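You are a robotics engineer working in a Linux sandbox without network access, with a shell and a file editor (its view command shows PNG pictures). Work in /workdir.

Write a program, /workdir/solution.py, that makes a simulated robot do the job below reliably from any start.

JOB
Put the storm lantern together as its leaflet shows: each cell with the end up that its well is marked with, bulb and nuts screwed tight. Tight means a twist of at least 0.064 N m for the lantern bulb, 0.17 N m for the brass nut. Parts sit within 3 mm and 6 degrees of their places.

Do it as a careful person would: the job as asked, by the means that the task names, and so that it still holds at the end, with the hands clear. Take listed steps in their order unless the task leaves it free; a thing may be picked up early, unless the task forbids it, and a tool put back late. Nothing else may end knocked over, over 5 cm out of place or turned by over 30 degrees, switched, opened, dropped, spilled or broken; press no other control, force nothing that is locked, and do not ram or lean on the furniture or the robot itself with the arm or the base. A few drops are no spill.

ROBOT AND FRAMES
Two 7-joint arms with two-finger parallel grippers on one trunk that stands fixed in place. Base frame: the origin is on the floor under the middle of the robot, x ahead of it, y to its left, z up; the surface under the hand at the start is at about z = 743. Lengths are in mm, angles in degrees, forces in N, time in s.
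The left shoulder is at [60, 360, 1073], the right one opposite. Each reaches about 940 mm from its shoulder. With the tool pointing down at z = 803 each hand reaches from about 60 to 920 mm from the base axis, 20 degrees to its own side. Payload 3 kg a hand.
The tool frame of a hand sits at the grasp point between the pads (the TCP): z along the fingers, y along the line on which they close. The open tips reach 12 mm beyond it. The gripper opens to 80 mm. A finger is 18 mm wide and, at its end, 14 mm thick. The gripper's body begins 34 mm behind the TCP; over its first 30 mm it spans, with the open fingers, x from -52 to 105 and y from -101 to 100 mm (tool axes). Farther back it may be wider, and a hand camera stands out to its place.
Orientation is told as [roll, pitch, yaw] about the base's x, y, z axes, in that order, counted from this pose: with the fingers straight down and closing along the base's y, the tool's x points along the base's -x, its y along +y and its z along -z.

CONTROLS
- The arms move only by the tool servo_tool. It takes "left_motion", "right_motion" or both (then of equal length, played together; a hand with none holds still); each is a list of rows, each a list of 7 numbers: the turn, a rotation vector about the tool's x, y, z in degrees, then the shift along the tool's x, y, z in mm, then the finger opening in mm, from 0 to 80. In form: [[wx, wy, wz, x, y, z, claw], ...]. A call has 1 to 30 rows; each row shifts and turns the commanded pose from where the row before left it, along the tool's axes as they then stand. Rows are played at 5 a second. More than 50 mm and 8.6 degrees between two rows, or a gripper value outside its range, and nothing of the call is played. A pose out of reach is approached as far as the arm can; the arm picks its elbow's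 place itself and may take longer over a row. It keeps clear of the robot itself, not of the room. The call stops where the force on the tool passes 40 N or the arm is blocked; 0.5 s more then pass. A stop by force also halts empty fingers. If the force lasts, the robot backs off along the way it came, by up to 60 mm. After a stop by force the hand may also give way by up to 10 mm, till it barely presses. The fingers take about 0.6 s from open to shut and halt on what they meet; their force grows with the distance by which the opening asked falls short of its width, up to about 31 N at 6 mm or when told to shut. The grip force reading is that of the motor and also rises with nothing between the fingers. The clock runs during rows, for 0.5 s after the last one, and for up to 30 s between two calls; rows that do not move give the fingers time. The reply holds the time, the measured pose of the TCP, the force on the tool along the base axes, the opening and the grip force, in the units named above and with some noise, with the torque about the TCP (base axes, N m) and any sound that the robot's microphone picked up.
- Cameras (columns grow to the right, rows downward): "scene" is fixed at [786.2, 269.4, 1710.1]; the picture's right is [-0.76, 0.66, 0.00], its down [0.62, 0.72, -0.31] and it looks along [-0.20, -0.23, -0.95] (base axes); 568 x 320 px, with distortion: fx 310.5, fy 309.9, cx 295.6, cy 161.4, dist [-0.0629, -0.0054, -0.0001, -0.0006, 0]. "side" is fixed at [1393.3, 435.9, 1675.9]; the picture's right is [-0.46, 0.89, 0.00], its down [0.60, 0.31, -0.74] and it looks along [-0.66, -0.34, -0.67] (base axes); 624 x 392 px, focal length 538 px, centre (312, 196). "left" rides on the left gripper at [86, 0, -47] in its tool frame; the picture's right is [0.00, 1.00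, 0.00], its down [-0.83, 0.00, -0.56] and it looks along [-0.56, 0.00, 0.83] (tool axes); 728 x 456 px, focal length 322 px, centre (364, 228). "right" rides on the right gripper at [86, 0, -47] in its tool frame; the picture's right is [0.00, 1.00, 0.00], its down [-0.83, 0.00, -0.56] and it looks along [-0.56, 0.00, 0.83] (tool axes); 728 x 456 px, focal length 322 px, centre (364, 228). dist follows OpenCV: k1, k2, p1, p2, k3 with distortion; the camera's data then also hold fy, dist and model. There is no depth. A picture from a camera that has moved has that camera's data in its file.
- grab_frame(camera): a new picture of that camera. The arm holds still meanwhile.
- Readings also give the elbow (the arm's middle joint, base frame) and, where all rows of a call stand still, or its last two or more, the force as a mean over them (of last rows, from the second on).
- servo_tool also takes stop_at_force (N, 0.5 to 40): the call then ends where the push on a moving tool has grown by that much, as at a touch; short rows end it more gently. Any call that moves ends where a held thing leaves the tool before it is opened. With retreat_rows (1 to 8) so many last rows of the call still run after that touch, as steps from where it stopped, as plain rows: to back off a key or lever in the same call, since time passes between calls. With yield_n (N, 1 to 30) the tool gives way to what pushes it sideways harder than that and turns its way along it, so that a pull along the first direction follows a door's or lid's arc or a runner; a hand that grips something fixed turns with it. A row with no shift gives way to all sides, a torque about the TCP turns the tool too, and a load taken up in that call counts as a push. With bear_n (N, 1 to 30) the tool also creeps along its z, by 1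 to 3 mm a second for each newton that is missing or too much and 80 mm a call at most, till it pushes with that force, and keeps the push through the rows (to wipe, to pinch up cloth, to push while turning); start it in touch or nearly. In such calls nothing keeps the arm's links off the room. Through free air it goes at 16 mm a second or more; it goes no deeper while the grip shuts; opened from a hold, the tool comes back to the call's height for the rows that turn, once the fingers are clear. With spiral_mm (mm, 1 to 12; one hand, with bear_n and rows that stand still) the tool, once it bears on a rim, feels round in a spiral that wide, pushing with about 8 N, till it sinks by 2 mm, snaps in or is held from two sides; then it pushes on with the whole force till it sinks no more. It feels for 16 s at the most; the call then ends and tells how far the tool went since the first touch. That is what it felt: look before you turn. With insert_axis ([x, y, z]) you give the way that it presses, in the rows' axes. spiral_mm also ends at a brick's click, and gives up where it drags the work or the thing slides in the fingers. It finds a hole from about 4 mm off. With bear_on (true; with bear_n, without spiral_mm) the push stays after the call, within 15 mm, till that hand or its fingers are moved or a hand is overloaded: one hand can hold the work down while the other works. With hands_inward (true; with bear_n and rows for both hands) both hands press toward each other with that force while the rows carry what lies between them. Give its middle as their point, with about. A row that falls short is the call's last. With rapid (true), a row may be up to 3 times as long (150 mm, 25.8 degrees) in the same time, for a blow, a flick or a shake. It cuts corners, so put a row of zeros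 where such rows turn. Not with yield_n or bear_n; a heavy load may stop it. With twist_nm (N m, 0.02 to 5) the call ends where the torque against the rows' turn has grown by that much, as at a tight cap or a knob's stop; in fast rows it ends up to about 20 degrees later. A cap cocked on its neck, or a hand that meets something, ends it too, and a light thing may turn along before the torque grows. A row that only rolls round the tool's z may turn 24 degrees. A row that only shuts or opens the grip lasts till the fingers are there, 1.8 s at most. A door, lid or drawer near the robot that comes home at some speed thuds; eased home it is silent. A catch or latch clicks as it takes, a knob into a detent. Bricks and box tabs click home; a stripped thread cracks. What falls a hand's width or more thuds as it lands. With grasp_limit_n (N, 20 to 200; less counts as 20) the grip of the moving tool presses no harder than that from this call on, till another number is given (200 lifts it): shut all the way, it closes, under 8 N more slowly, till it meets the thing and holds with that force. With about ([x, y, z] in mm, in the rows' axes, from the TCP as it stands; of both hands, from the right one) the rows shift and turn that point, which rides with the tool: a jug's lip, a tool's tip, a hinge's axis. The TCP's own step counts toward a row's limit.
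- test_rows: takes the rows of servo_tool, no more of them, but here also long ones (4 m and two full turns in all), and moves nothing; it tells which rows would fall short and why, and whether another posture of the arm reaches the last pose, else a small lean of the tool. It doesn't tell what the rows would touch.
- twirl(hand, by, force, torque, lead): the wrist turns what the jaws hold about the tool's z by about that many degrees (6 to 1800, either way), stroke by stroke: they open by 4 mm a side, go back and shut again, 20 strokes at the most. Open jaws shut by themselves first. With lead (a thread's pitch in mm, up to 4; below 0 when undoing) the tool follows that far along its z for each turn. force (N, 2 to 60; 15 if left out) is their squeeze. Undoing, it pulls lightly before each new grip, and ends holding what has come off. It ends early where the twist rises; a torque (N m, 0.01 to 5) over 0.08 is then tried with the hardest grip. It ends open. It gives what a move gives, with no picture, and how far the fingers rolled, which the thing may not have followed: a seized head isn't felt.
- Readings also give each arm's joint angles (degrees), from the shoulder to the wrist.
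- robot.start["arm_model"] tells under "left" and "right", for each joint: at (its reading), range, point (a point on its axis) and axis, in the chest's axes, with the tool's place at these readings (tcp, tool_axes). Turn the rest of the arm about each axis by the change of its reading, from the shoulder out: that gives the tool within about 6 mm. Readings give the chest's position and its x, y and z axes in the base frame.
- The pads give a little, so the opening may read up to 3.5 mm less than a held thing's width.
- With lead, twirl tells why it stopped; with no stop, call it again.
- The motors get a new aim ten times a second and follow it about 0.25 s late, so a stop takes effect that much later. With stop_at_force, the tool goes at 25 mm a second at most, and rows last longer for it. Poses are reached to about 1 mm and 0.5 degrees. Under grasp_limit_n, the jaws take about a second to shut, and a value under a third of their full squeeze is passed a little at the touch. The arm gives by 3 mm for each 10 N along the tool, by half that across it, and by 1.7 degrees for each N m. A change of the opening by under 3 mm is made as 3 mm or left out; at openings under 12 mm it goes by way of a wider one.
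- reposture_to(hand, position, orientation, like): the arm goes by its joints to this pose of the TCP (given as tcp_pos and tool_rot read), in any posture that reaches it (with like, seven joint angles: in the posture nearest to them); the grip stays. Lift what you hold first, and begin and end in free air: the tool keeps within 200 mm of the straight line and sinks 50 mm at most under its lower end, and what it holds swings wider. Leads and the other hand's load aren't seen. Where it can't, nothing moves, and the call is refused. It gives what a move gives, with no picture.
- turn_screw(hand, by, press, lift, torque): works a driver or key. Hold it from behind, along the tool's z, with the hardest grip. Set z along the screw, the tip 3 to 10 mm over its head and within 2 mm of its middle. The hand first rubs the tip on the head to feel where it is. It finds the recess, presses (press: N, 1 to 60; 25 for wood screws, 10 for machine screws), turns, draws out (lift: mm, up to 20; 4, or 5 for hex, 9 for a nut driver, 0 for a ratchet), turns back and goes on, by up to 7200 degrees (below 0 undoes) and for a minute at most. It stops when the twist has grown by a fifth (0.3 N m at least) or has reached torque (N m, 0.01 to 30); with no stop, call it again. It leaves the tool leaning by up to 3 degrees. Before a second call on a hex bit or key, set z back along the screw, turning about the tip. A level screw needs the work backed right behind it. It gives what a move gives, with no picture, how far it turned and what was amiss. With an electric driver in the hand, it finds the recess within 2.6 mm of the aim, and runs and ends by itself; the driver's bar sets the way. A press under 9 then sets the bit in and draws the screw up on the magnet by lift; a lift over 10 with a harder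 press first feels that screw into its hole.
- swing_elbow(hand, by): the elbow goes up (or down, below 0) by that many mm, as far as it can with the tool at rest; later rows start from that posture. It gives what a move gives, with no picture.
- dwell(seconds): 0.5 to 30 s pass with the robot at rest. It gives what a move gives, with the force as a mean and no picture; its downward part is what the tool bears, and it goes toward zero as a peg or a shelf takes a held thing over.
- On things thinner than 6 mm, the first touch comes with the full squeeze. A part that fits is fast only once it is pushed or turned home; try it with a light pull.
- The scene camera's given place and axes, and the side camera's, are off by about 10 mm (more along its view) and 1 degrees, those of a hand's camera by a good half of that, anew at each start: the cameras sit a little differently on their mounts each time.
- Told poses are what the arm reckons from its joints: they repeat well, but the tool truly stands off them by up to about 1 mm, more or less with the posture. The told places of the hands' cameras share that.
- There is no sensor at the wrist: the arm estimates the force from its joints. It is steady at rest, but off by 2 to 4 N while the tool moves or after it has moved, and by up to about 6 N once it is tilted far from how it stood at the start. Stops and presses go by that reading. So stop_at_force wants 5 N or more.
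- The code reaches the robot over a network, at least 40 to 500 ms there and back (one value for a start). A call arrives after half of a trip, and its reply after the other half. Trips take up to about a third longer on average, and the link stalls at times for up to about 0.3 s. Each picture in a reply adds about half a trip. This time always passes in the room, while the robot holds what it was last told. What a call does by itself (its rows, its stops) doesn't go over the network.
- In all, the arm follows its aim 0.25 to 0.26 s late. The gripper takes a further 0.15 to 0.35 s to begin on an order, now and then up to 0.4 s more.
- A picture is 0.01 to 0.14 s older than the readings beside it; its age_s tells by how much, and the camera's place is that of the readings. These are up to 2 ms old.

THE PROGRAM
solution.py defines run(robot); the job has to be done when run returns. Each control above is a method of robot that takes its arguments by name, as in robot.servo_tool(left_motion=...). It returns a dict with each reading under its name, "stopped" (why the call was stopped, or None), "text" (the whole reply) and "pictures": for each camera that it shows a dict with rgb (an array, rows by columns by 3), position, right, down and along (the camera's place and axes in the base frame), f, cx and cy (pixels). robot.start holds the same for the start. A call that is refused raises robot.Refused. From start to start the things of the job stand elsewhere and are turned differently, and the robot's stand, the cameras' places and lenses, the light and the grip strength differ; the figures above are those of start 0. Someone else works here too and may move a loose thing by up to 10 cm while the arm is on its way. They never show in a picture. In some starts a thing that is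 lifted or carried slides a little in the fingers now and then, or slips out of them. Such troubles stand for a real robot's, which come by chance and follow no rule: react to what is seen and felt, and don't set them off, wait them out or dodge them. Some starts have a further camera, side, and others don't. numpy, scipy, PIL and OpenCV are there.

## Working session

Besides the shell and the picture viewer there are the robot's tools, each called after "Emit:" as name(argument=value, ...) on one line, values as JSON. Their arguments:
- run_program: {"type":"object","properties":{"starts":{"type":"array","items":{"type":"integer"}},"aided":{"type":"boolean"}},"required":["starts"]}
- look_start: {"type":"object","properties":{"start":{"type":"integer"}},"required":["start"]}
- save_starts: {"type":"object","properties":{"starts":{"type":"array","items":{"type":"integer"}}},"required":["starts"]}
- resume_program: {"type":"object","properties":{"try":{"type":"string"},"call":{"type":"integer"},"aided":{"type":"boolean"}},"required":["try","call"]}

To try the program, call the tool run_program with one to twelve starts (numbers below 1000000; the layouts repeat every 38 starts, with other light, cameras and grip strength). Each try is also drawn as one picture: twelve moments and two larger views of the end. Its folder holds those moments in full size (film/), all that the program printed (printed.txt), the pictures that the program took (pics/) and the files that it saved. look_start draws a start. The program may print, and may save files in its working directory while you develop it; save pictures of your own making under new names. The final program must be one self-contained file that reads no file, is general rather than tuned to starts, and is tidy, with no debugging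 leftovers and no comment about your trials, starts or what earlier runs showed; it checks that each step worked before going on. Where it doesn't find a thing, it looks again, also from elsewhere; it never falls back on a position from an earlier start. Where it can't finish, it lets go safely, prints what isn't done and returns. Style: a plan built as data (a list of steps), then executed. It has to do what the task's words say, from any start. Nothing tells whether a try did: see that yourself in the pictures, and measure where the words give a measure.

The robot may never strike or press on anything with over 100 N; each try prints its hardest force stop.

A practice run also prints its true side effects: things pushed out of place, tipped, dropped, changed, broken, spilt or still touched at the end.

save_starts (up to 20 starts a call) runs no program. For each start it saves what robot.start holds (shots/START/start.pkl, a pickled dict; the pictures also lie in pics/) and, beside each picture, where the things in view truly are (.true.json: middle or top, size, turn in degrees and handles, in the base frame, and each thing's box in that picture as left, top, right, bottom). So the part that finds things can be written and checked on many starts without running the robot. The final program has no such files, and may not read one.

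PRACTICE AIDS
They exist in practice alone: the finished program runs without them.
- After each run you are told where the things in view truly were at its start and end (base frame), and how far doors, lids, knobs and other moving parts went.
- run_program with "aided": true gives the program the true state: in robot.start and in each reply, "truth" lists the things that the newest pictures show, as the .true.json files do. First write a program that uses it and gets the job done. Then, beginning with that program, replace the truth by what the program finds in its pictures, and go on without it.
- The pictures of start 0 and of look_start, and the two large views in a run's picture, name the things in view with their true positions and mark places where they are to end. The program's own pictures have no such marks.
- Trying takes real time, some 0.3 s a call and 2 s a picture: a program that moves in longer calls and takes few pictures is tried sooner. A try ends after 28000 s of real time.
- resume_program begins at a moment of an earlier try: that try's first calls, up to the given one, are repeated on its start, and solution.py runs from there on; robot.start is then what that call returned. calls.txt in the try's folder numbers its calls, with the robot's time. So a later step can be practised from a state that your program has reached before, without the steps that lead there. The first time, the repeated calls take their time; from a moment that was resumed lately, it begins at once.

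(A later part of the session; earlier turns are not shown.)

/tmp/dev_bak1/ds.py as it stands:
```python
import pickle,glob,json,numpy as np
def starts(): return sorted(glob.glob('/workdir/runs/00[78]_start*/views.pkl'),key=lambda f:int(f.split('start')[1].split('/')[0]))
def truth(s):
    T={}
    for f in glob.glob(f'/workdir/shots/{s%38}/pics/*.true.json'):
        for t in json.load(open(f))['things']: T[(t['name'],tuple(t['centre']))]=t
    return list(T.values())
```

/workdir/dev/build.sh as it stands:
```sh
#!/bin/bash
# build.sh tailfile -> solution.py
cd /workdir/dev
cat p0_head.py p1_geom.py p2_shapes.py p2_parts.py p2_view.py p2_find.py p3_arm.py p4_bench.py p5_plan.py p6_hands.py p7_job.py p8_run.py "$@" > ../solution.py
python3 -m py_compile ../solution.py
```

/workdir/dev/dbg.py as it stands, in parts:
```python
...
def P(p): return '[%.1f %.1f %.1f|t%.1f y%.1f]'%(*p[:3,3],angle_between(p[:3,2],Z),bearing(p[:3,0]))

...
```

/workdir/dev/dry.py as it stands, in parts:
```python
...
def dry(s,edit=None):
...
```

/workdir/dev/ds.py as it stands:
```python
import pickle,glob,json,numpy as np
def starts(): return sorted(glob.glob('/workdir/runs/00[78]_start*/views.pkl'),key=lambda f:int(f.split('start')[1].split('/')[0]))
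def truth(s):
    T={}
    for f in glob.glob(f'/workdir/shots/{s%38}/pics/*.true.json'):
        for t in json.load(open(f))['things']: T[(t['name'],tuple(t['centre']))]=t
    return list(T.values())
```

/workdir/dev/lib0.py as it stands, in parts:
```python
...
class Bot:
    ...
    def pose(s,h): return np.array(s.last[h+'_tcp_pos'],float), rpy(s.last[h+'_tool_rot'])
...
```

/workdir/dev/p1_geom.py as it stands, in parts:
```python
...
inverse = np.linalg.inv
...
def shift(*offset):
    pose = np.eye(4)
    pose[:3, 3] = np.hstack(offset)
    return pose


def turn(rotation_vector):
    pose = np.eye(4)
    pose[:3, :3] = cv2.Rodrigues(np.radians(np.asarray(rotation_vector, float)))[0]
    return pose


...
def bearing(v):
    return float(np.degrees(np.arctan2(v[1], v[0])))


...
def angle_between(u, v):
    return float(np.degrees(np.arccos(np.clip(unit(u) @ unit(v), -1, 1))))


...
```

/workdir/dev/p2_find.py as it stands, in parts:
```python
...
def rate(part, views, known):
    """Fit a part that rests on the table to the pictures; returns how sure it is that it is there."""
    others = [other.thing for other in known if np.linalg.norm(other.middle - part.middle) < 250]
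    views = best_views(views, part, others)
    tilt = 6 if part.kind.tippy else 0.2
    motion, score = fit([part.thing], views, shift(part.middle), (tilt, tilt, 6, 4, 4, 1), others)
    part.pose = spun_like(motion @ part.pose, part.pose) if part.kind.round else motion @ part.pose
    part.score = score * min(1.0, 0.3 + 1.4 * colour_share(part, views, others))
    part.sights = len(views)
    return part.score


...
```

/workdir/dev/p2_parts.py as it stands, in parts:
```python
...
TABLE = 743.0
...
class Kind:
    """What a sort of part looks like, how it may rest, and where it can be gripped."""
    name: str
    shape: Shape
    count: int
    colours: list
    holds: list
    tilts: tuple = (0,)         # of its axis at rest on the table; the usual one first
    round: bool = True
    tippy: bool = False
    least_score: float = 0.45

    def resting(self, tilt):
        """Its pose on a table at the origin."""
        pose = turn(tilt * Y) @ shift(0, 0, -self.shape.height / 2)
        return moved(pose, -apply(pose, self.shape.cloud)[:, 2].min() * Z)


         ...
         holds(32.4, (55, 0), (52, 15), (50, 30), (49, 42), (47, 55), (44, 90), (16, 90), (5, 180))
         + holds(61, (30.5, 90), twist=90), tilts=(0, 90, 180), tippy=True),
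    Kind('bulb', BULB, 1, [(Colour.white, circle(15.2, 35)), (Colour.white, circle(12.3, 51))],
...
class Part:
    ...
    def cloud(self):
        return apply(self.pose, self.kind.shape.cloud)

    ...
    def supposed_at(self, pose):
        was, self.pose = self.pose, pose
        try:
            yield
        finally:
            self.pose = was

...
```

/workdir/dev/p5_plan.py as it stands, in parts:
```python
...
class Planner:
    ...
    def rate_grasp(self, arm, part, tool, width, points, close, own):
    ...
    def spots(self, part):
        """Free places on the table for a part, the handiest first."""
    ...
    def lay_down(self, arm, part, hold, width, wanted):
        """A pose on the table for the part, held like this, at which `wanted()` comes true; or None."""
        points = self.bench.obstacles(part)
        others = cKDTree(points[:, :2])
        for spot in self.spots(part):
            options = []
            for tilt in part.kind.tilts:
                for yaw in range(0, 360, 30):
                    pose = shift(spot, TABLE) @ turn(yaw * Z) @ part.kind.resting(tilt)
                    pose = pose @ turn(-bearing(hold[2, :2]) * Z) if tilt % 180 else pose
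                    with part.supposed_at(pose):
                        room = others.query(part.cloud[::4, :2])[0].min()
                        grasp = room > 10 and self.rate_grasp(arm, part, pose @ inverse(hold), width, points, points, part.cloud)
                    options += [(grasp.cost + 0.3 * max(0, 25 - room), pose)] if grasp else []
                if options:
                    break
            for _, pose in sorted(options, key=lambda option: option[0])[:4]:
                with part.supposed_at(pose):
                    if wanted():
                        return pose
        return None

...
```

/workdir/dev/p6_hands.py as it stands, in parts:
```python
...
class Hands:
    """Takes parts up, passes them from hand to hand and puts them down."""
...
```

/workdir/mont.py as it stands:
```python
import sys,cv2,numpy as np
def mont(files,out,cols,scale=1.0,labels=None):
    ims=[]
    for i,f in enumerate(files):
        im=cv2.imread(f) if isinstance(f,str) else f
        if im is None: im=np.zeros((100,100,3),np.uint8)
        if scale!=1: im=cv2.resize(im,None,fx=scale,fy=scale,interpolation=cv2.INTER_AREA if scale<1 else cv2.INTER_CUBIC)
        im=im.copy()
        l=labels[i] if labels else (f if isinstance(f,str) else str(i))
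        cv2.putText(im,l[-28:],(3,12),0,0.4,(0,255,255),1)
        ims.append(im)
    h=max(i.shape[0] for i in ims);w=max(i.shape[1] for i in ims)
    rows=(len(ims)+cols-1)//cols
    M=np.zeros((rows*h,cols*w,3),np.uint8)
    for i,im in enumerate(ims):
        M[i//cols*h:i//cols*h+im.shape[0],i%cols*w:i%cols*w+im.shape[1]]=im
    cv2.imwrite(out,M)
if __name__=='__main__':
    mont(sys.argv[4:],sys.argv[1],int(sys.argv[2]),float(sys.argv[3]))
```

```bash
cd /workdir/dev; cat dry.py mock.py st.py plot.py res.py deep.py; grep -n "TROUBLE" -B12 -A6 ../runs/038_start26/log.txt | cut -c1-220 | head -120
```

```text
# dry run of the whole program on true layouts: perfect robot, perfect vision, collision bookkeeping
import sys; sys.path.insert(0,'/workdir'); sys.path.insert(0,'/workdir/dev')
exec(open('/workdir/dev/mock.py').read())
for _f in ('p6_hands','p7_job','p8_run'): exec(compile(open(f'/workdir/dev/{_f}.py').read(),_f,'exec'),globals())
import traceback
VERB=[0]
def DEBUG(*a):
    if VERB[0] or a[0] in('TROUBLE','short','refused','hidden','home'): print('  ',*[np.round(x,2) if isinstance(x,(float,np.ndarray,np.floating)) else x for x in a])
    if a[0]=='meeting': LOG.append(a[1].split('|')[0][1:].replace('.0','')+' '+a[1].split('|')[1].split()[0]+a[2].split('|')[1].split()[0])
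    if a[0]=='route' and a[-1]: LOG.append('lay '+a[1])
def MARK(p): return ''
def TRUE(*a): return ''
def TRACE(): return ' < '.join('%s:%d'%(f.name,f.lineno) for f in traceback.extract_tb(sys.exc_info()[2])[::-1])
class Robot:
    class Refused(Exception): pass
    def __init__(s,start): s.start=start; s.t=0; s.n=0; s.worst=(99,''); s.hop=0
    def bind(s,b):
        s.b=b; s.pose={a.side:a.tool.copy() for a in b.arms}; s.q={a.side:a.joints.copy() for a in b.arms}; s.w={a.side:80. for a in b.arms}
    def reply(s,stopped=None):
        r={'t':s.t,'stopped':stopped,'text':'chest axes'}; s.n+=1; s.t+=0.8
        for k in s.pose:
            r.update({k+'_tcp_pos':s.pose[k][:3,3].copy(),k+'_tool_rot':told_angles(s.pose[k]),k+'_joint angles':s.q[k],k+'_grip_width':s.w[k],k+'_contact_force':[0,0,0],k+'_wrist_torque':[0,0,0],k+'_finger_force':0})
        return r
    def dwell(s,seconds): return s.reply()
    def reposture_to(s,hand,position,orientation,like):
        a=[a for a in s.b.arms if a.side==hand][0]; q0=s.q[hand]; tr=[a.forward(q)[0] for q in np.linspace(q0,like,15)]
        off=max(segment_gap(tr[0][:3,3],tr[-1][:3,3]+1e-3,t[None,:3,3]) for t in tr)
        if np.abs(like-q0).max()>178 or off>190 or sag(tr)>47: raise s.Refused('off %.0f sag %.0f'%(off,sag(tr)))
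        s.t+=max(np.abs(np.array(like)-q0).max()/42,distance(tr[0],tr[-1])/260)
        p=shift(position); p[:3,:3]=Rotation.from_euler('xyz',orientation,degrees=True).as_matrix()@FLIP; s.pose[hand]=p; s.q[hand]=np.array(like)
        return s.reply()
    def servo_tool(s,**k):
        side='left' if 'left_motion' in k else 'right'; a=[a for a in s.b.arms if a.side==side][0]; p=s.pose[side]; stopped=None; rows=k[side+'_motion']
        fr=sys._getframe(); names={}
        while fr: names[fr.f_code.co_name]=fr.f_locals; fr=fr.f_back
        for i,r in enumerate(rows):
            pure=not any(r[:2]) and not any(r[3:6])
            assert np.linalg.norm(r[3:6])<=50 and np.linalg.norm(r[:3])<=(24 if pure else 8.6),r
            n=p@shift(r[3:6])@turn(r[:3]); s.t+=max(.2,np.linalg.norm(r[3:6])/25 if 'stop_at_force' in k else 0)
            if 'press_home' in names and 'stop_at_force' in k and 'top' in names['press_home'] and n[2,3]<names['press_home']['top']: stopped='force'; break
            if 'twist_nm' in k:
                pl=names['stroke']['place']
                if pl.turns+i*r[2]/360>pl.thread.turns+.05: stopped='torque grew'; break
            p=n
            if r[6]>0: s.w[side]=r[6]
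            elif 'shut_on' in names: s.w[side]=names['shut_on']['width']
        if 'bear_n' in k: pl=names['start_thread']['place']; p=moved(p,(pl.thread.length-(p@a.hold)[2,3]+names['start_thread']['seat'][2,3])*Z)
        q=a.posture(p)
        if q is None: LOG.append('UNREACH '+' '.join(n for n in names if n in('approach','pick','stroke','pass_on','put_down','withdraw','rise','press_home','start_thread','enter')))
        else: s.q[side]=q
        s.pose[side]=p
        return s.reply(stopped)
class NV:
    def __init__(s,a): s.arm=a; s.tool=a.tool
Arm.look=lambda s:NV(s)
Bench.sight_lantern=lambda s,v,l=None:None
Bench.confirm=lambda s,p,v:True
Hands.regard=lambda s,a,v:None
Job.rise_in_picture=lambda s,v,p:0.0
def fit(*a,**k): return np.eye(4),1.0
def calibrate(arm,base,views): LOG.append('cal%d'%(len(views)-5)); return base,1.0
def sight_base(*a): return TB[0].pose
_B0=Bench; TB=[None]
def dry(s,edit=None):
    global Bench,LOG
    LOG=[]; Bench=_B0; b=bench(s); r=Robot(b.robot.start); b.robot=r
    if edit: edit(b)
    for a in b.arms: a.robot=r
    r.bind(b); TB[0]=b.base; parts,border=b.parts,b.border
    def survey():
        b.base=None; b.parts=[]; b.border=_B0(r).border; w=b.sweep()
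        for a in b.arms[::-1]: b.set_up_camera(a,w[a])
        b.parts=parts; b.border=border; b.marks=[1,-1,1,-1] if s%2 else [-1,1,-1,1]
    b.survey=survey; Bench=lambda r:b
    t=time.time(); print('start',s,end=' '); run(r); print('    t %.0f calls %d cpu %.0f'%(r.t,r.n,time.time()-t),LOG); Bench=_B0
    return b
if __name__=='__main__':
    for s in sys.argv[1:]:
        if s=='v': VERB[0]=1
        else: dry(int(s))
exec(open('/workdir/dev/L.py').read())
def DEBUG(*a): pass
for _f in ('p4_bench','p5_plan'): exec(compile(open(f'/workdir/dev/{_f}.py').read(),_f,'exec'),globals())
class Rob: pass
def bench(s):
    r=Rob(); r.start=pickle.load(open(f'/workdir/shots/{s}/start.pkl','rb')); b=Bench(r)
    for t in truth(s):
        n=[k for k in KINDS if t['name'] in (k,'lantern '+k)]
        if not n: continue
        k=KINDS[n[0]]
        if n[0]=='base': b.base=Part(k,tpose(t),True)
        elif n[0]=='bulb': b.parts.append(Part(k,shift(t['centre'][:2],743)@turn(t['yaw']*Z)@k.resting(90)))
        else: b.parts.append(Part(k,shift(t['centre'][:2],743)@turn(t['yaw']*Z)))
    b.border=ConvexHull(b.obstacles()[:-1,:2]).equations
    b.home=b.base.pose.copy()
    return b
exec(open('/workdir/dev/mock.py').read())
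for _f in ('p6_hands','p7_job','p8_run'): exec(compile(open(f'/workdir/dev/{_f}.py').read(),_f,'exec'),globals())
def state(run,k):
    s=int(run.split('start')[1]); b=bench(s%38); d=pickle.load(open(f'/workdir/runs/{run}/k{k:02d}.pkl','rb'))
    b.base=Part(KINDS['base'],d['base'],True); b.parts=[Part(KINDS[n],p,pl) for n,p,pl in d['parts']]; b.border=d['border']; b.marks=d['marks']; b.home=b.base.pose
    return b,build_plan(b.marks)[k].place
def plot(b,extra=()):
    im=np.full((640,560,3),255,np.uint8); f=lambda p:np.c_[(300-p[:,1])*.8,(1020-p[:,0])*.8].astype(int)
    for a in b.arms:
        for r,c in((803,(0,180,0)),): cv2.circle(im,tuple(f(a.shoulder[None])[0]),int(r*.8),c,1)
    for p in b.standing():
        for q,z in zip(f(p.cloud),p.cloud[:,2]): cv2.circle(im,tuple(q),1,(0,0,255) if z>880 else (120,120,120) if p.placed else (200,100,0),-1)
        cv2.putText(im,p.kind.name.split()[-1],tuple(f(p.middle[None])[0]+(-10,5)),0,.45,(0,0,0),1)
    g=np.mgrid[150:1020:4,-400:300:4].reshape(2,-1).T; o=(g@b.border[:,:2].T+b.border[:,2]).max(1)
    for q in f(g[np.abs(o)<1.5]): cv2.circle(im,tuple(q),1,(0,200,200),-1)
    for P_ in extra:
        for q in f(P_): cv2.circle(im,tuple(q),1,(255,0,255),-1)
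    return im

def RESUME(run,k):
    global build_plan
    f='/workdir/runs/%s/k%02d.pkl'%(run,k); d=_pk.load(open(f,'rb')); _K[0]=k; _N[0]=d['calls']; bp=build_plan
    def clean(p):
        q=p.copy(); q[:3,:3]=Rotation.from_matrix(p[:3,:3]).as_matrix(); return q
    def survey(b):
        RESTORE(b,f)
        for p in [b.base,*b.parts]: p.pose=clean(p.pose)
    def plan(marks):
        pl=bp(marks)
        for s,(i,t) in zip(pl,d['places']):
            if i: s.place.part=_B[0].parts[i[0]]; s.place.turns=t
        return pl[k:]
    Bench.survey=survey; build_plan=plan
_DEEP[0]=1
136-441 #63 not confirmed cell [792.6 33.0 743.5|t4.7 y-0.2] [792.1 32.6 743.7|t5.0 y-0.2] 0.21
137-441 #63 pick look cell [792.6 33.0 743.5|t4.7 y-0.2] 0.21
138-448 #63 went left [18, 42, 2, 63, 10, 81, 15] [741.8 83.4 1031.8|t168.0 y177.3] 0.38
139-450 #64 went left [17, 24, 1, 91, 11, 70, 12] [674.1 120.9 1031.7|t168.5 y177.1] 0.23
140-452 #65 went left [22, 30, 1, 82, 13, 73, 16] [678.5 54.6 1033.1|t166.4 y176.4] 1.14
141-452 #66 search cell 230 [791.7 34.4 744.0|t4.4 y0.0] 0.94 1
142-457 #66 went left [16, 49, 0, 50, 17, 96, 28] [733.8 101.6 1032.3|t158.3 y-168.6] 0.45
143-459 #67 went left [20, 26, 1, 88, 20, 69, 24] [674.3 59.6 1036.8|t160.4 y-171.1] 0.24
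144-459 #68 verify cell [790.3 34.8 742.9|t0.4 y0.1] 0.77 2
145-459 #68 route cell left [790.3 34.8 742.9|t0.4 y0.1] 27.24 32.4 True False
146-465 #68 went left [16, 30, 0, 103, 89, 34, 63] [745.9 109.1 953.8|t124.8 y-60.2] 0.7
147-465 #69 pick look cell [793.2 30.7 743.2|t6.3 y0.1] 0.73
148:466 #69 TROUBLE no hand can bring the cell to its place @ fetch:1606 < enter:1703 < put_in:1801 < attempt:1977
149-470 #69 route cell left [793.2 30.7 743.2|t6.3 y0.1] 29.31 32.4 True False
150-478 #69 went left [24, 29, -1, 104, -83, 14, -77] [712.7 38.9 955.2|t133.3 y5.1] 0.66
151-478 #70 pick look cell [796.4 34.0 743.1|t6.5 y0.3] 0.46
152-480 #70 route cell left [796.4 34.0 743.1|t6.5 y0.3] 29.25 32.4 True False
153-487 #70 went left [16, 29, 2, 100, 65, 31, -102] [754.3 100.0 984.3|t134.4 y107.9] 0.56
154-487 #71 pick look cell [789.8 35.1 742.9|t1.4 y0.2] 0.57
--
179-580 #81 STEP press that cell home k7 call 308
180-587 #81 press -0.08 [-6.2 -4.1 18.6]
181-592 #82 lantern [0.05 0.19 0.15] [564.8 21.3 743.0|t0.1 y103.0] 0.75 4
182-592 #82 inspect cell 0.67 1.06 1.0
183-592 #82 STEP put on the battery lid k8 call 316
184-592 #82 route battery lid right [738.4 -116.6 741.9|t0.2 y53.3] 5.46 26.2 False False
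185-596 #82 went right [20, 38, 0, 82, 1, 61, -64] [738.8 -117.4 948.8|t179.6 y-96.8] 0.61
186-596 #83 pick look battery lid [737.9 -117.0 743.1|t0.2 y53.3] 0.77
187-604 #84 pick look battery lid [738.1 -116.8 743.2|t0.0 y53.2] 0.73
188-609 #84 closed battery lid 25.8 22.8 [-1.2  0.  -0.2]
189-610 #85 regard battery lid [-0.19  0.14  0.2 ] [ 0.15  0.34 -0.02] 0.61
190-612 #85 CALL 328 reposture_to stopped (right hand): the held thing left the tool; the commanded pose is now the measured one ['heard: thud']
191:615 #85 TROUBLE the right arm stopped (right hand): the held thing left the tool; the commanded pose is now the measured one @ hop:871 < swing:883 < travel:993 < go:1011 < go_over:1014 < approach:1665 < enter:1708 < 
192-620 #85 went right [21, 26, -1, 88, 12, 71, 13] [677.0 -104.1 1028.4|t167.8 y-177.2] 0.73
193-622 #86 went right [23, 40, 1, 64, 12, 92, 21] [672.3 -43.4 1028.4|t159.9 y-177.4] 0.27
194-623 #87 went right [20, 32, -1, 76, 11, 88, 16] [669.8 -116.1 1028.6|t160.7 y-178.2] 0.29
195-623 #88 search battery lid 230 [718.3 -43.8 742.2|t0.1 y12.6] 0.77 3
196-628 #88 went right [25, 44, 2, 58, 5, 96, 11] [668.0 -28.8 1027.8|t161.3 y-163.7] 1.26
197-630 #89 went right [22, 34, 0, 73, 4, 90, 6] [665.1 -101.3 1027.7|t161.8 y-164.3] 1.0
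```

```bash
cd /workdir/dev; sed -n 108,178p ../runs/038_start26/log.txt | cut -c1-200; cat L.py; cat /tmp/v2.py
```

```text
341 #54 lantern [-0.02 -0.08 -0.14] [564.4 20.3 742.6|t0.1 y102.8] 0.73 4
346 #54 down 34 stopped in row 10 (left hand): 37.9 [-0.7  0.3 -1.4]
347 #54 down 13 stopped in row 3 (left hand):  37.1 [-0.8  0.  -1.7]
353 #54 down 9 None 8.8 [-0.9 -1.1 -2. ]
354 #54 STEP press that cell home k5 call 194
362 #54 press 0.01 [-4.8  0.9 17.5]
366 #55 lantern [ 0.27 -0.16 -0.01] [564.5 20.6 742.6|t0.1 y103.0] 0.71 4
366 #55 inspect cell 0.65 0.67 0.67
366 #55 STEP put in a cell with its minus end up k6 call 202
366 #55 route cell left [790.5 34.2 741.9|t0.6 y0.0] 27.3 32.4 True False
373 #55 went left [17, 30, 0, 103, 89, 34, 63] [746.3 108.1 953.3|t124.8 y-60.7] 0.32
373 #56 pick look cell [793.8 27.8 742.6|t8.1 y-0.0] 0.84
374 #56 route cell left [793.8 27.8 742.6|t8.1 y-0.0] 29.33 32.4 True False
383 #56 went left [27, 30, -1, 103, -77, 22, -72] [713.6 28.4 956.2|t133.4 y17.1] 0.52
383 #57 pick look cell [795.2 25.7 743.0|t9.3 y0.2] 0.88
393 #58 pick look cell [788.8 31.1 743.3|t1.7 y-0.4] 0.92
396 #58 route cell left [788.8 31.1 743.3|t1.7 y-0.4] 26.97 32.4 True False
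405 #58 went left [15, 30, 2, 103, 91, 34, 61] [744.5 107.8 955.3|t123.2 y-60.0] 0.49
405 #59 pick look cell [794.3 28.3 743.7|t8.8 y-0.3] 0.84
406 #59 route cell left [794.3 28.3 743.7|t8.8 y-0.3] 29.38 32.4 True False
415 #59 went left [28, 30, -1, 103, -78, 21, -71] [713.4 30.0 956.3|t133.1 y17.8] 0.66
415 #60 pick look cell [796.3 33.4 743.6|t8.0 y-0.1] 0.57
417 #60 route cell left [796.3 33.4 743.6|t8.0 y-0.1] 29.56 32.4 True False
424 #60 went left [17, 27, 2, 103, 71, 29, -106] [746.0 104.7 988.9|t132.0 y110.7] 0.64
424 #61 pick look cell [790.2 33.6 743.3|t3.0 y-0.3] 0.68
426 #61 route cell left [790.2 33.6 743.3|t3.0 y-0.3] 28.96 32.4 True False
433 #61 went left [25, 30, 0, 104, -74, 17, -87] [714.9 36.7 953.3|t135.8 y2.7] 0.5
433 #62 pick look cell [792.6 33.0 743.5|t4.7 y-0.2] 0.51
441 #63 not confirmed cell [792.6 33.0 743.5|t4.7 y-0.2] [792.1 32.6 743.7|t5.0 y-0.2] 0.21
441 #63 pick look cell [792.6 33.0 743.5|t4.7 y-0.2] 0.21
448 #63 went left [18, 42, 2, 63, 10, 81, 15] [741.8 83.4 1031.8|t168.0 y177.3] 0.38
450 #64 went left [17, 24, 1, 91, 11, 70, 12] [674.1 120.9 1031.7|t168.5 y177.1] 0.23
452 #65 went left [22, 30, 1, 82, 13, 73, 16] [678.5 54.6 1033.1|t166.4 y176.4] 1.14
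452 #66 search cell 230 [791.7 34.4 744.0|t4.4 y0.0] 0.94 1
457 #66 went left [16, 49, 0, 50, 17, 96, 28] [733.8 101.6 1032.3|t158.3 y-168.6] 0.45
459 #67 went left [20, 26, 1, 88, 20, 69, 24] [674.3 59.6 1036.8|t160.4 y-171.1] 0.24
459 #68 verify cell [790.3 34.8 742.9|t0.4 y0.1] 0.77 2
459 #68 route cell left [790.3 34.8 742.9|t0.4 y0.1] 27.24 32.4 True False
465 #68 went left [16, 30, 0, 103, 89, 34, 63] [745.9 109.1 953.8|t124.8 y-60.2] 0.7
465 #69 pick look cell [793.2 30.7 743.2|t6.3 y0.1] 0.73
466 #69 TROUBLE no hand can bring the cell to its place @ fetch:1606 < enter:1703 < put_in:1801 < attempt:1977
470 #69 route cell left [793.2 30.7 743.2|t6.3 y0.1] 29.31 32.4 True False
478 #69 went left [24, 29, -1, 104, -83, 14, -77] [712.7 38.9 955.2|t133.3 y5.1] 0.66
478 #70 pick look cell [796.4 34.0 743.1|t6.5 y0.3] 0.46
480 #70 route cell left [796.4 34.0 743.1|t6.5 y0.3] 29.25 32.4 True False
487 #70 went left [16, 29, 2, 100, 65, 31, -102] [754.3 100.0 984.3|t134.4 y107.9] 0.56
487 #71 pick look cell [789.8 35.1 742.9|t1.4 y0.2] 0.57
489 #71 route cell left [789.8 35.1 742.9|t1.4 y0.2] 26.88 32.4 True False
497 #71 went left [17, 30, -1, 103, 91, 35, 60] [744.4 110.6 955.2|t123.8 y-61.4] 0.6
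497 #72 pick look cell [789.1 35.5 743.3|t0.6 y0.2] 0.73
507 #73 pick look cell [788.4 35.3 743.4|t0.7 y0.2] 0.91
512 #73 closed cell 32.7 22.6 [-1.9 -1.3 -0.8]
514 #74 regard cell [0.46 0.21 0.65] [0.1  1.13 0.25] 0.94
514 #74 meeting [402.6 106.8 913.3|t122.5 y138.9] [420.0 70.0 923.0|t104.0 y-163.0]
523 #74 went left [21, -15, -1, 156, 79, 55, -97] [402.1 106.7 995.1|t122.8 y138.9] 0.71
528 #75 regard cell [-0.23 -0.15  0.14] [-0.12 -0.16 -0.37] 0.95
532 #75 went right [19, 10, 0, 128, 76, 84, -18] [462.8 -17.0 1024.3|t103.8 y-162.4] 0.61
540 #76 pass [ 0.02 -0.02  1.  ] [2.81 0.59 1.18] 0.76
543 #77 pass [ 0.01 -0.    1.  ] [ 0.07 -1.32  0.6 ] 0.67
547 #77 closed cell 32.4 23.1 [ 0.3 -1.2  0.2]
550 #78 regard cell [ 0.46 -0.36 -0.07] [-0.17  0.13 -0.02] 0.7
555 #78 went left [-7, -44, 0, 134, 0, 90, -7] [369.1 399.8 1230.5|t179.9 y-180.0] 1.05
561 #78 went right [34, 14, 2, 113, 0, 53, -117] [546.9 -6.4 991.9|t179.6 y-26.9] 0.32
561 #79 lantern [-0.33 -0.22  0.19] [564.8 20.3 742.8|t0.2 y103.1] 0.76 4
567 #80 regard cell [-0.09  0.03  0.05] [-0.5  -0.04  0.01] 0.69
567 #80 lantern [ 0.73 -0.51  0.12] [565.1 21.2 742.9|t0.1 y103.1] 0.75 4
570 #81 regard cell [ 0.15 -0.07 -0.13] [ 0.09  0.1  -0.01] 0.7
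570 #81 lantern [ 0.12  0.04 -0.06] [565.0 21.3 742.9|t0.0 y103.1] 0.74 4
574 #81 down 34 None 34.21 [-1.  -0.1 -0.7]
576 #81 down 10 None 10.01 [-0.3 -0.9 -0.6]
578 #81 down 6 None 5.41 [-0.4  0.7 -1.2]
import sys,pickle,time; sys.path.insert(0,'/workdir'); sys.path.insert(0,'/workdir/dev')
from ds import *
from mont import mont
for _f in ('p0_head','p1_geom','p2_shapes','p2_parts','p2_view','p2_find','p3_arm'):
    exec(compile(open(f'/workdir/dev/{_f}.py').read(),_f,'exec'),globals())
np.set_printoptions(precision=2,suppress=True,linewidth=170)
class FA:
    def __init__(s,side): s.side=side; s.mount_error=np.zeros(6)
def loadviews(f):
    arms={s:FA(s) for s in ('left','right')}; out=[]
    for d in pickle.load(open(f,'rb')):
        a=arms[d['side']]; a.tool=d['tool']; a.width=d['width']
        v=View(a,d['pic']); v.tag=d.get('tag'); v.raw=d['pic']['rgb']; v.joints=d.get('joints'); v.d=d; out.append(v)
    return arms,out
def sno(f): return int(f.split('start')[1].split('/')[0])
def tpose(t):
    return shift(t['centre'][:2],t['foot_top_z'][0])@turn(t['yaw']*Z)
def draw(v,items,centre=None,half=100,scale=3,gamma=.7,others=()):
    if centre is None: centre=apply(items[0][1],[0,0,min(items[0][0].height/2,40)])
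    u=v.project(np.array([centre]))[0].round().astype(int)
    M=np.array([[scale,0,-(u[0]-half)*scale],[0,scale,-(u[1]-half)*scale]],float)
    im=cv2.warpAffine((255*(v.raw[...,::-1]/255.)**gamma).astype(np.uint8),M,(int(2*half*scale),)*2,flags=cv2.INTER_CUBIC)
    for sh,po in items:
        p,_=sh.edges(apply(inverse(po),v.camera[:3,3])); P=apply(po,p); P=P[v.shows(P,others)]
        for q in v.project(P)@M[:,:2].T+M[:,2]: cv2.circle(im,tuple((q*16).round().astype(int)),14,(0,0,255),-1,cv2.LINE_AA,4)
    return im
def calviews(f):
    arms,V=loadviews(f); C=pickle.load(open('/workdir/dev/cal.pkl','rb'))
    for s,a in arms.items(): a.mount_error,a.base=C[sno(f),s]
    for v in V: v.mask_fingers()
    return arms,V
def runviews(r):
    arms={s:FA(s) for s in ('left','right')}; out=[]
    for d in pickle.load(open(f'/workdir/runs/{r}/views.pkl','rb')):
        a=FA(d['side']); a.mount_error=d['mount']; a.tool=d['tool']; a.width=d['width']; a.hold=d['held'] and d['held'][1]
        d['pic']['rgb']=cv2.imdecode(d['jpg'],1)
        v=View(a,d['pic']); v.tag=d.get('tag'); v.raw=d['pic']['rgb']; v.d=d; v.n=len(out); out.append(v)
    return out
def P(p): return '[%.1f %.1f %.1f|t%.1f y%.1f]'%(*p[:3,3],angle_between(p[:3,2],Z),bearing(p[:3,0]))
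exec(open('/workdir/dev/L.py').read())
V=runviews(sys.argv[1]); ims=[]
for n in map(int,sys.argv[2:]):
    v=V[n]; im=(255*(v.raw[...,::-1]/255.)**.8).astype(np.uint8).copy()
    things=[(KINDS[k].shape,p) for k,p,_ in v.d['parts']]
    if v.d['held']: things.append((KINDS[v.d['held'][0]].shape,v.tool@v.d['held'][1]))
    for sh,po in things:
        p,_=sh.edges(apply(inverse(po),v.camera[:3,3])); Q=apply(po,p); Q=Q[v.shows(Q)]
        for q in v.project(Q)[::2]: cv2.circle(im,tuple((q*16).round().astype(int)),9,(0,0,255),-1,cv2.LINE_AA,4)
    cv2.putText(im,str(n),(5,20),0,.7,(255,255,0),2); ims.append(im)
if len(ims)%2: ims.append(ims[0]*0)
cv2.imwrite('/tmp/a.png',np.vstack([np.hstack(ims[i:i+2]) for i in range(0,len(ims),2)]))
```

```bash
cd /workdir/dev; python3 /tmp/v2.py 038_start26 56 57 62 63; cat ds.py mont.py ../mont.py 2>/dev/null | head -40
```

```text
import pickle,glob,json,numpy as np
def starts(): return sorted(glob.glob('/workdir/runs/00[78]_start*/views.pkl'),key=lambda f:int(f.split('start')[1].split('/')[0]))
def truth(s):
    T={}
    for f in glob.glob(f'/workdir/shots/{s%38}/pics/*.true.json'):
        for t in json.load(open(f))['things']: T[(t['name'],tuple(t['centre']))]=t
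    return list(T.values())
import sys,cv2,numpy as np
def mont(files,out,cols,scale=1.0,labels=None):
    ims=[]
    for i,f in enumerate(files):
        im=cv2.imread(f) if isinstance(f,str) else f
        if im is None: im=np.zeros((100,100,3),np.uint8)
        if scale!=1: im=cv2.resize(im,None,fx=scale,fy=scale,interpolation=cv2.INTER_AREA if scale<1 else cv2.INTER_CUBIC)
        im=im.copy()
        l=labels[i] if labels else (f if isinstance(f,str) else str(i))
        cv2.putText(im,l[-28:],(3,12),0,0.4,(0,255,255),1)
        ims.append(im)
    h=max(i.shape[0] for i in ims);w=max(i.shape[1] for i in ims)
    rows=(len(ims)+cols-1)//cols
    M=np.zeros((rows*h,cols*w,3),np.uint8)
    for i,im in enumerate(ims):
        M[i//cols*h:i//cols*h+im.shape[0],i%cols*w:i%cols*w+im.shape[1]]=im
    cv2.imwrite(out,M)
if __name__=='__main__':
    mont(sys.argv[4:],sys.argv[1],int(sys.argv[2]),float(sys.argv[3]))
```

View /tmp/a.png

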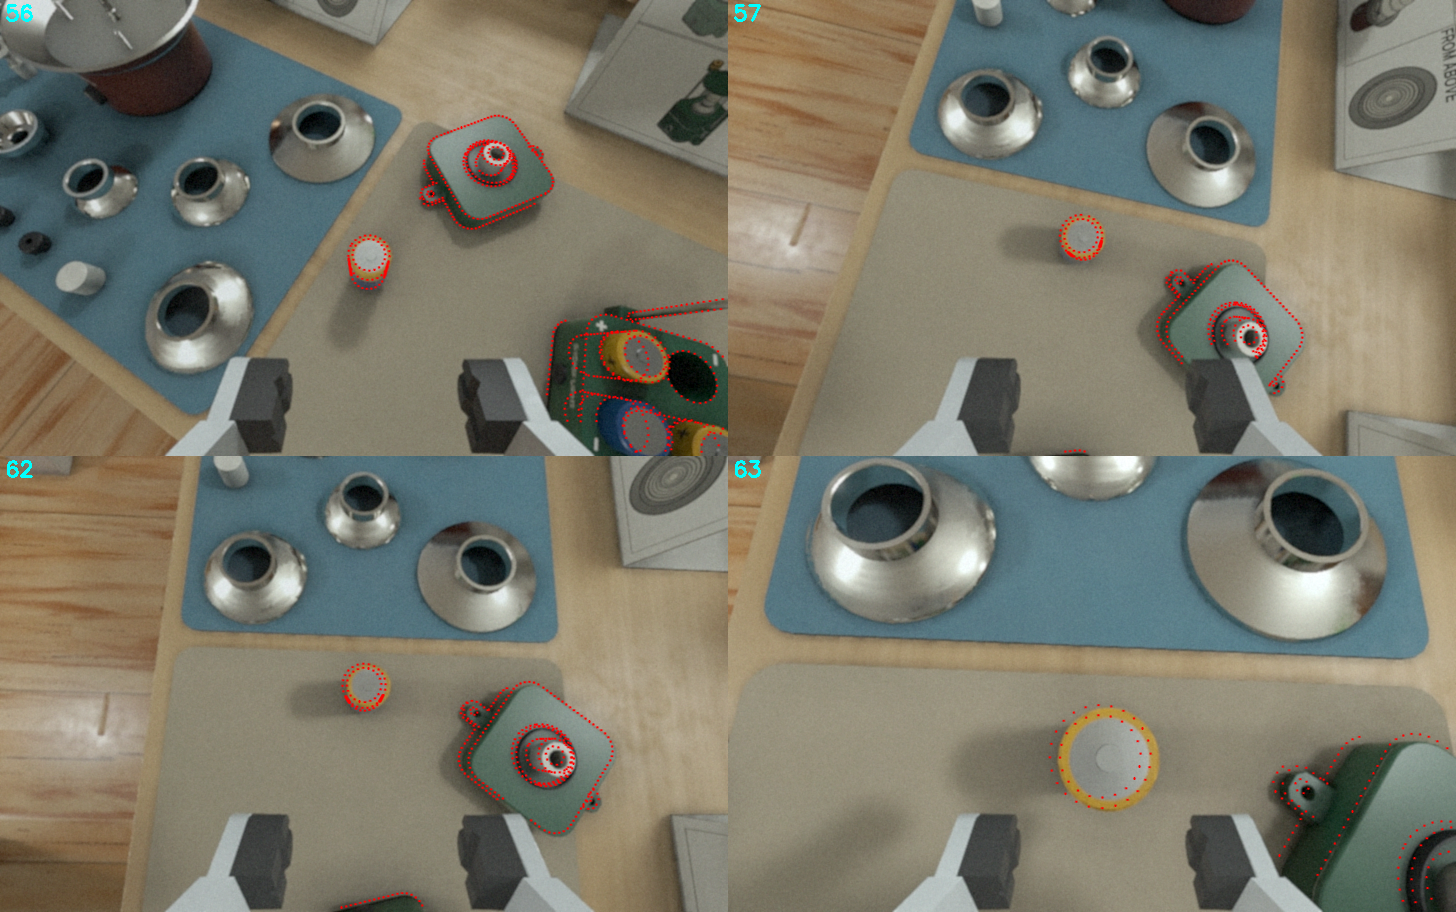

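```bash
cd /workdir/dev; python3 - <<'E'
import re
s=open('p2_find.py').read()
s=s.replace("tilt = 6 if part.kind.tippy else 0.2","tilt = 0.2 if abs(part.pose[2, 2]) > 0.9 else 6")
open('p2_find.py','w').write(s)
s=open('p2_parts.py').read()
s=s.replace("    tippy: bool = False\n","").replace(", tippy=True","")
open('p2_parts.py','w').write(s)
E
grep -n tippy p*.py
cat > /tmp/q.py <<'E'
exec(open('/workdir/dev/dry.py').read().split("if __name__")[0])
_pd=Hands.put_down
def pd(s,arm,pose):
    h=inverse(arm.hold); print('   put',arm.held.kind.name,P(pose),'pitch %.0f'%angle_between(h[:3,2],-Z), 'tool',P(pose@h)); _pd(s,arm,pose)
Hands.put_down=pd
for s in sys.argv[1:]: dry(int(s))
E
python3 -u /tmp/q.py 9 & python3 -u /tmp/q.py 34; wait
```

```text
startstart  349     hidden brass nut [913.0 -213.0 743.0|t0.0 y118.0] None [783.9 -72.4 743.0|t0.0 y-19.0]
   hidden brass nut [879.0 -193.0 743.0|t0.0 y111.0] None [692.5 -169.5 743.0|t0.0 y60.0]
   hidden brass nut [913.0 -213.0 743.0|t0.0 y118.0] [600.0 -24.8 747.9|t40.0 y22.2] None
   put brass nut [600.0 -24.8 747.9|t40.0 y22.2] pitch 44 tool [600.0 -35.1 760.7|t176.0 y-90.0]
   hidden brass nut [879.0 -193.0 743.0|t0.0 y111.0] [715.5 87.4 747.9|t40.0 y73.5] None
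   put brass nut [715.5 87.4 747.9|t40.0 y73.5] pitch 44 tool [724.4 92.5 760.7|t176.0 y30.0]
   home [765.6 -161.0 743.0|t0.0 y-8.0]
   home [761.3 -213.8 743.0|t0.0 y0.0]
   put battery lid [680.0 50.0 743.0|t0.0 y-120.0] pitch 30 tool [680.0 50.0 791.0|t150.0 y125.0]
   put battery lid [640.0 30.0 743.0|t0.0 y-90.0] pitch 30 tool [640.0 30.0 791.0|t150.0 y-20.0]
   put bulb [694.4 5.1 758.1|t90.0 y30.0] pitch 90 tool [680.0 30.0 758.4|t180.0 y-150.0]
   put bulb [671.2 -10.0 758.1|t90.0 y0.0] pitch 90 tool [690.2 -10.0 758.1|t180.0 y-0.0]
   put brass nut [620.0 -30.0 743.0|t0.0 y150.0] pitch 36 tool [618.6 -30.4 761.0|t144.0 y17.0]
The lantern is put together.
    t 1325 calls 674 cpu 54 ['cal5', 'cal5', '600 30.8 882.8 t123.3t104.0', '600 30.8 882.8 t123.3t104.0', 'lay battery lid', 'lay bulb', '555.2 -29.9 843.4 t114.1t135.0', 'lay brass nut']
   put hood [680.0 -30.0 737.0|t0.0 y90.0] pitch 15 tool [680.0 -30.0 779.0|t165.0 y-0.0]
   put brass nut [680.0 30.0 743.0|t0.0 y-60.0] pitch 44 tool [680.0 30.0 759.0|t136.0 y-96.0]
The lantern is put together.
    t 1398 calls 699 cpu 58 ['cal5', 'cal5', '600 30.8 882.8 t123.3t104.0', '600 30.8 882.8 t123.3t104.0', 'lay battery lid', 'lay bulb', '645 9.8 813.2 t135.0t135.0', 'lay hood', 'lay brass nut']
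```

```bash
cd /workdir/dev; python3 - <<'E'
s=open('p5_plan.py').read()
old=s[s.index("        for spot in self.spots(part):\n            options = []"):s.index("            for _, pose in sorted(options, key=lambda option: option[0])[:4]:")]
new='''        for tilt, spot in product(part.kind.tilts, self.spots(part)):
            options = []
            for yaw in range(0, 360, 30):
                pose = shift(spot, TABLE) @ turn(yaw * Z) @ part.kind.resting(tilt)
                pose = pose @ turn(-bearing(hold[2, :2]) * Z) if tilt % 180 else pose
                with part.supposed_at(pose):
                    room = others.query(part.cloud[::4, :2])[0].min()
                    grasp = room > 10 and self.rate_grasp(arm, part, pose @ inverse(hold), width, points, points, part.cloud)
                options += [(grasp.cost + 0.3 * max(0, 25 - room), pose)] if grasp else []
'''
s=s.replace(old,new)
open('p5_plan.py','w').write(s)
E
python3 -u /tmp/q.py 9 > /tmp/q9.txt & python3 -u /tmp/q.py 34 > /tmp/q34.txt; wait; cat /tmp/q9.txt /tmp/q34.txt; ./build.sh dbg.py
```

```text
start 9    hidden brass nut [879.0 -193.0 743.0|t0.0 y111.0] None [692.5 -169.5 743.0|t0.0 y60.0]
   hidden brass nut [879.0 -193.0 743.0|t0.0 y111.0] [660.0 70.0 743.0|t0.0 y-30.0] None
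   put brass nut [660.0 70.0 743.0|t0.0 y-30.0] pitch 44 tool [659.8 70.3 759.4|t136.0 y-66.0]
   home [761.3 -213.8 743.0|t0.0 y0.0]
   put battery lid [640.0 -150.0 743.0|t0.0 y-150.0] pitch 30 tool [640.0 -150.0 791.0|t150.0 y100.0]
   put bulb [651.2 -30.0 758.1|t90.0 y0.0] pitch 90 tool [670.2 -30.0 758.1|t180.0 y-0.0]
   put hood [680.0 -50.0 737.0|t0.0 y90.0] pitch 15 tool [680.0 -50.0 779.0|t165.0 y-0.0]
The lantern is put together.
    t 1349 calls 680 cpu 77 ['cal5', 'cal5', '600 30.8 882.8 t123.3t104.0', '660.7 23.6 843.3 t117.0t118.0', 'lay battery lid', 'lay bulb', '645 9.8 813.2 t135.0t135.0', 'lay hood']
start 34    hidden brass nut [913.0 -213.0 743.0|t0.0 y118.0] None [783.9 -72.4 743.0|t0.0 y-19.0]
   hidden brass nut [913.0 -213.0 743.0|t0.0 y118.0] [680.0 -250.0 743.0|t0.0 y180.0] None
   put brass nut [680.0 -250.0 743.0|t0.0 y180.0] pitch 44 tool [679.8 -250.3 759.4|t136.0 y62.0]
   home [765.6 -161.0 743.0|t0.0 y-8.0]
   put battery lid [680.0 50.0 743.0|t0.0 y-120.0] pitch 30 tool [680.0 50.0 791.0|t150.0 y125.0]
   put bulb [625.6 -14.9 758.1|t90.0 y-30.0] pitch 90 tool [640.0 10.0 758.4|t180.0 y150.0]
The lantern is put together.
    t 1294 calls 660 cpu 61 ['cal5', 'cal5', '600 30.8 882.8 t123.3t104.0', '600 30.8 882.8 t123.3t104.0', 'lay battery lid', 'lay bulb', '655.4 52.4 819.9 t152.0t118.0']
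```

```bash
cd /workdir/dev; rm -rf /tmp/snap; cp -r /workdir/dev /tmp/snap; sed -i 's#/workdir/dev#/tmp/snap#g' /tmp/snap/*.py; (nice -n 19 python3 -u /tmp/snap/dry.py $(seq 0 37) > /tmp/dry_all.txt 2>&1 &)
```

```text
(no output)
```

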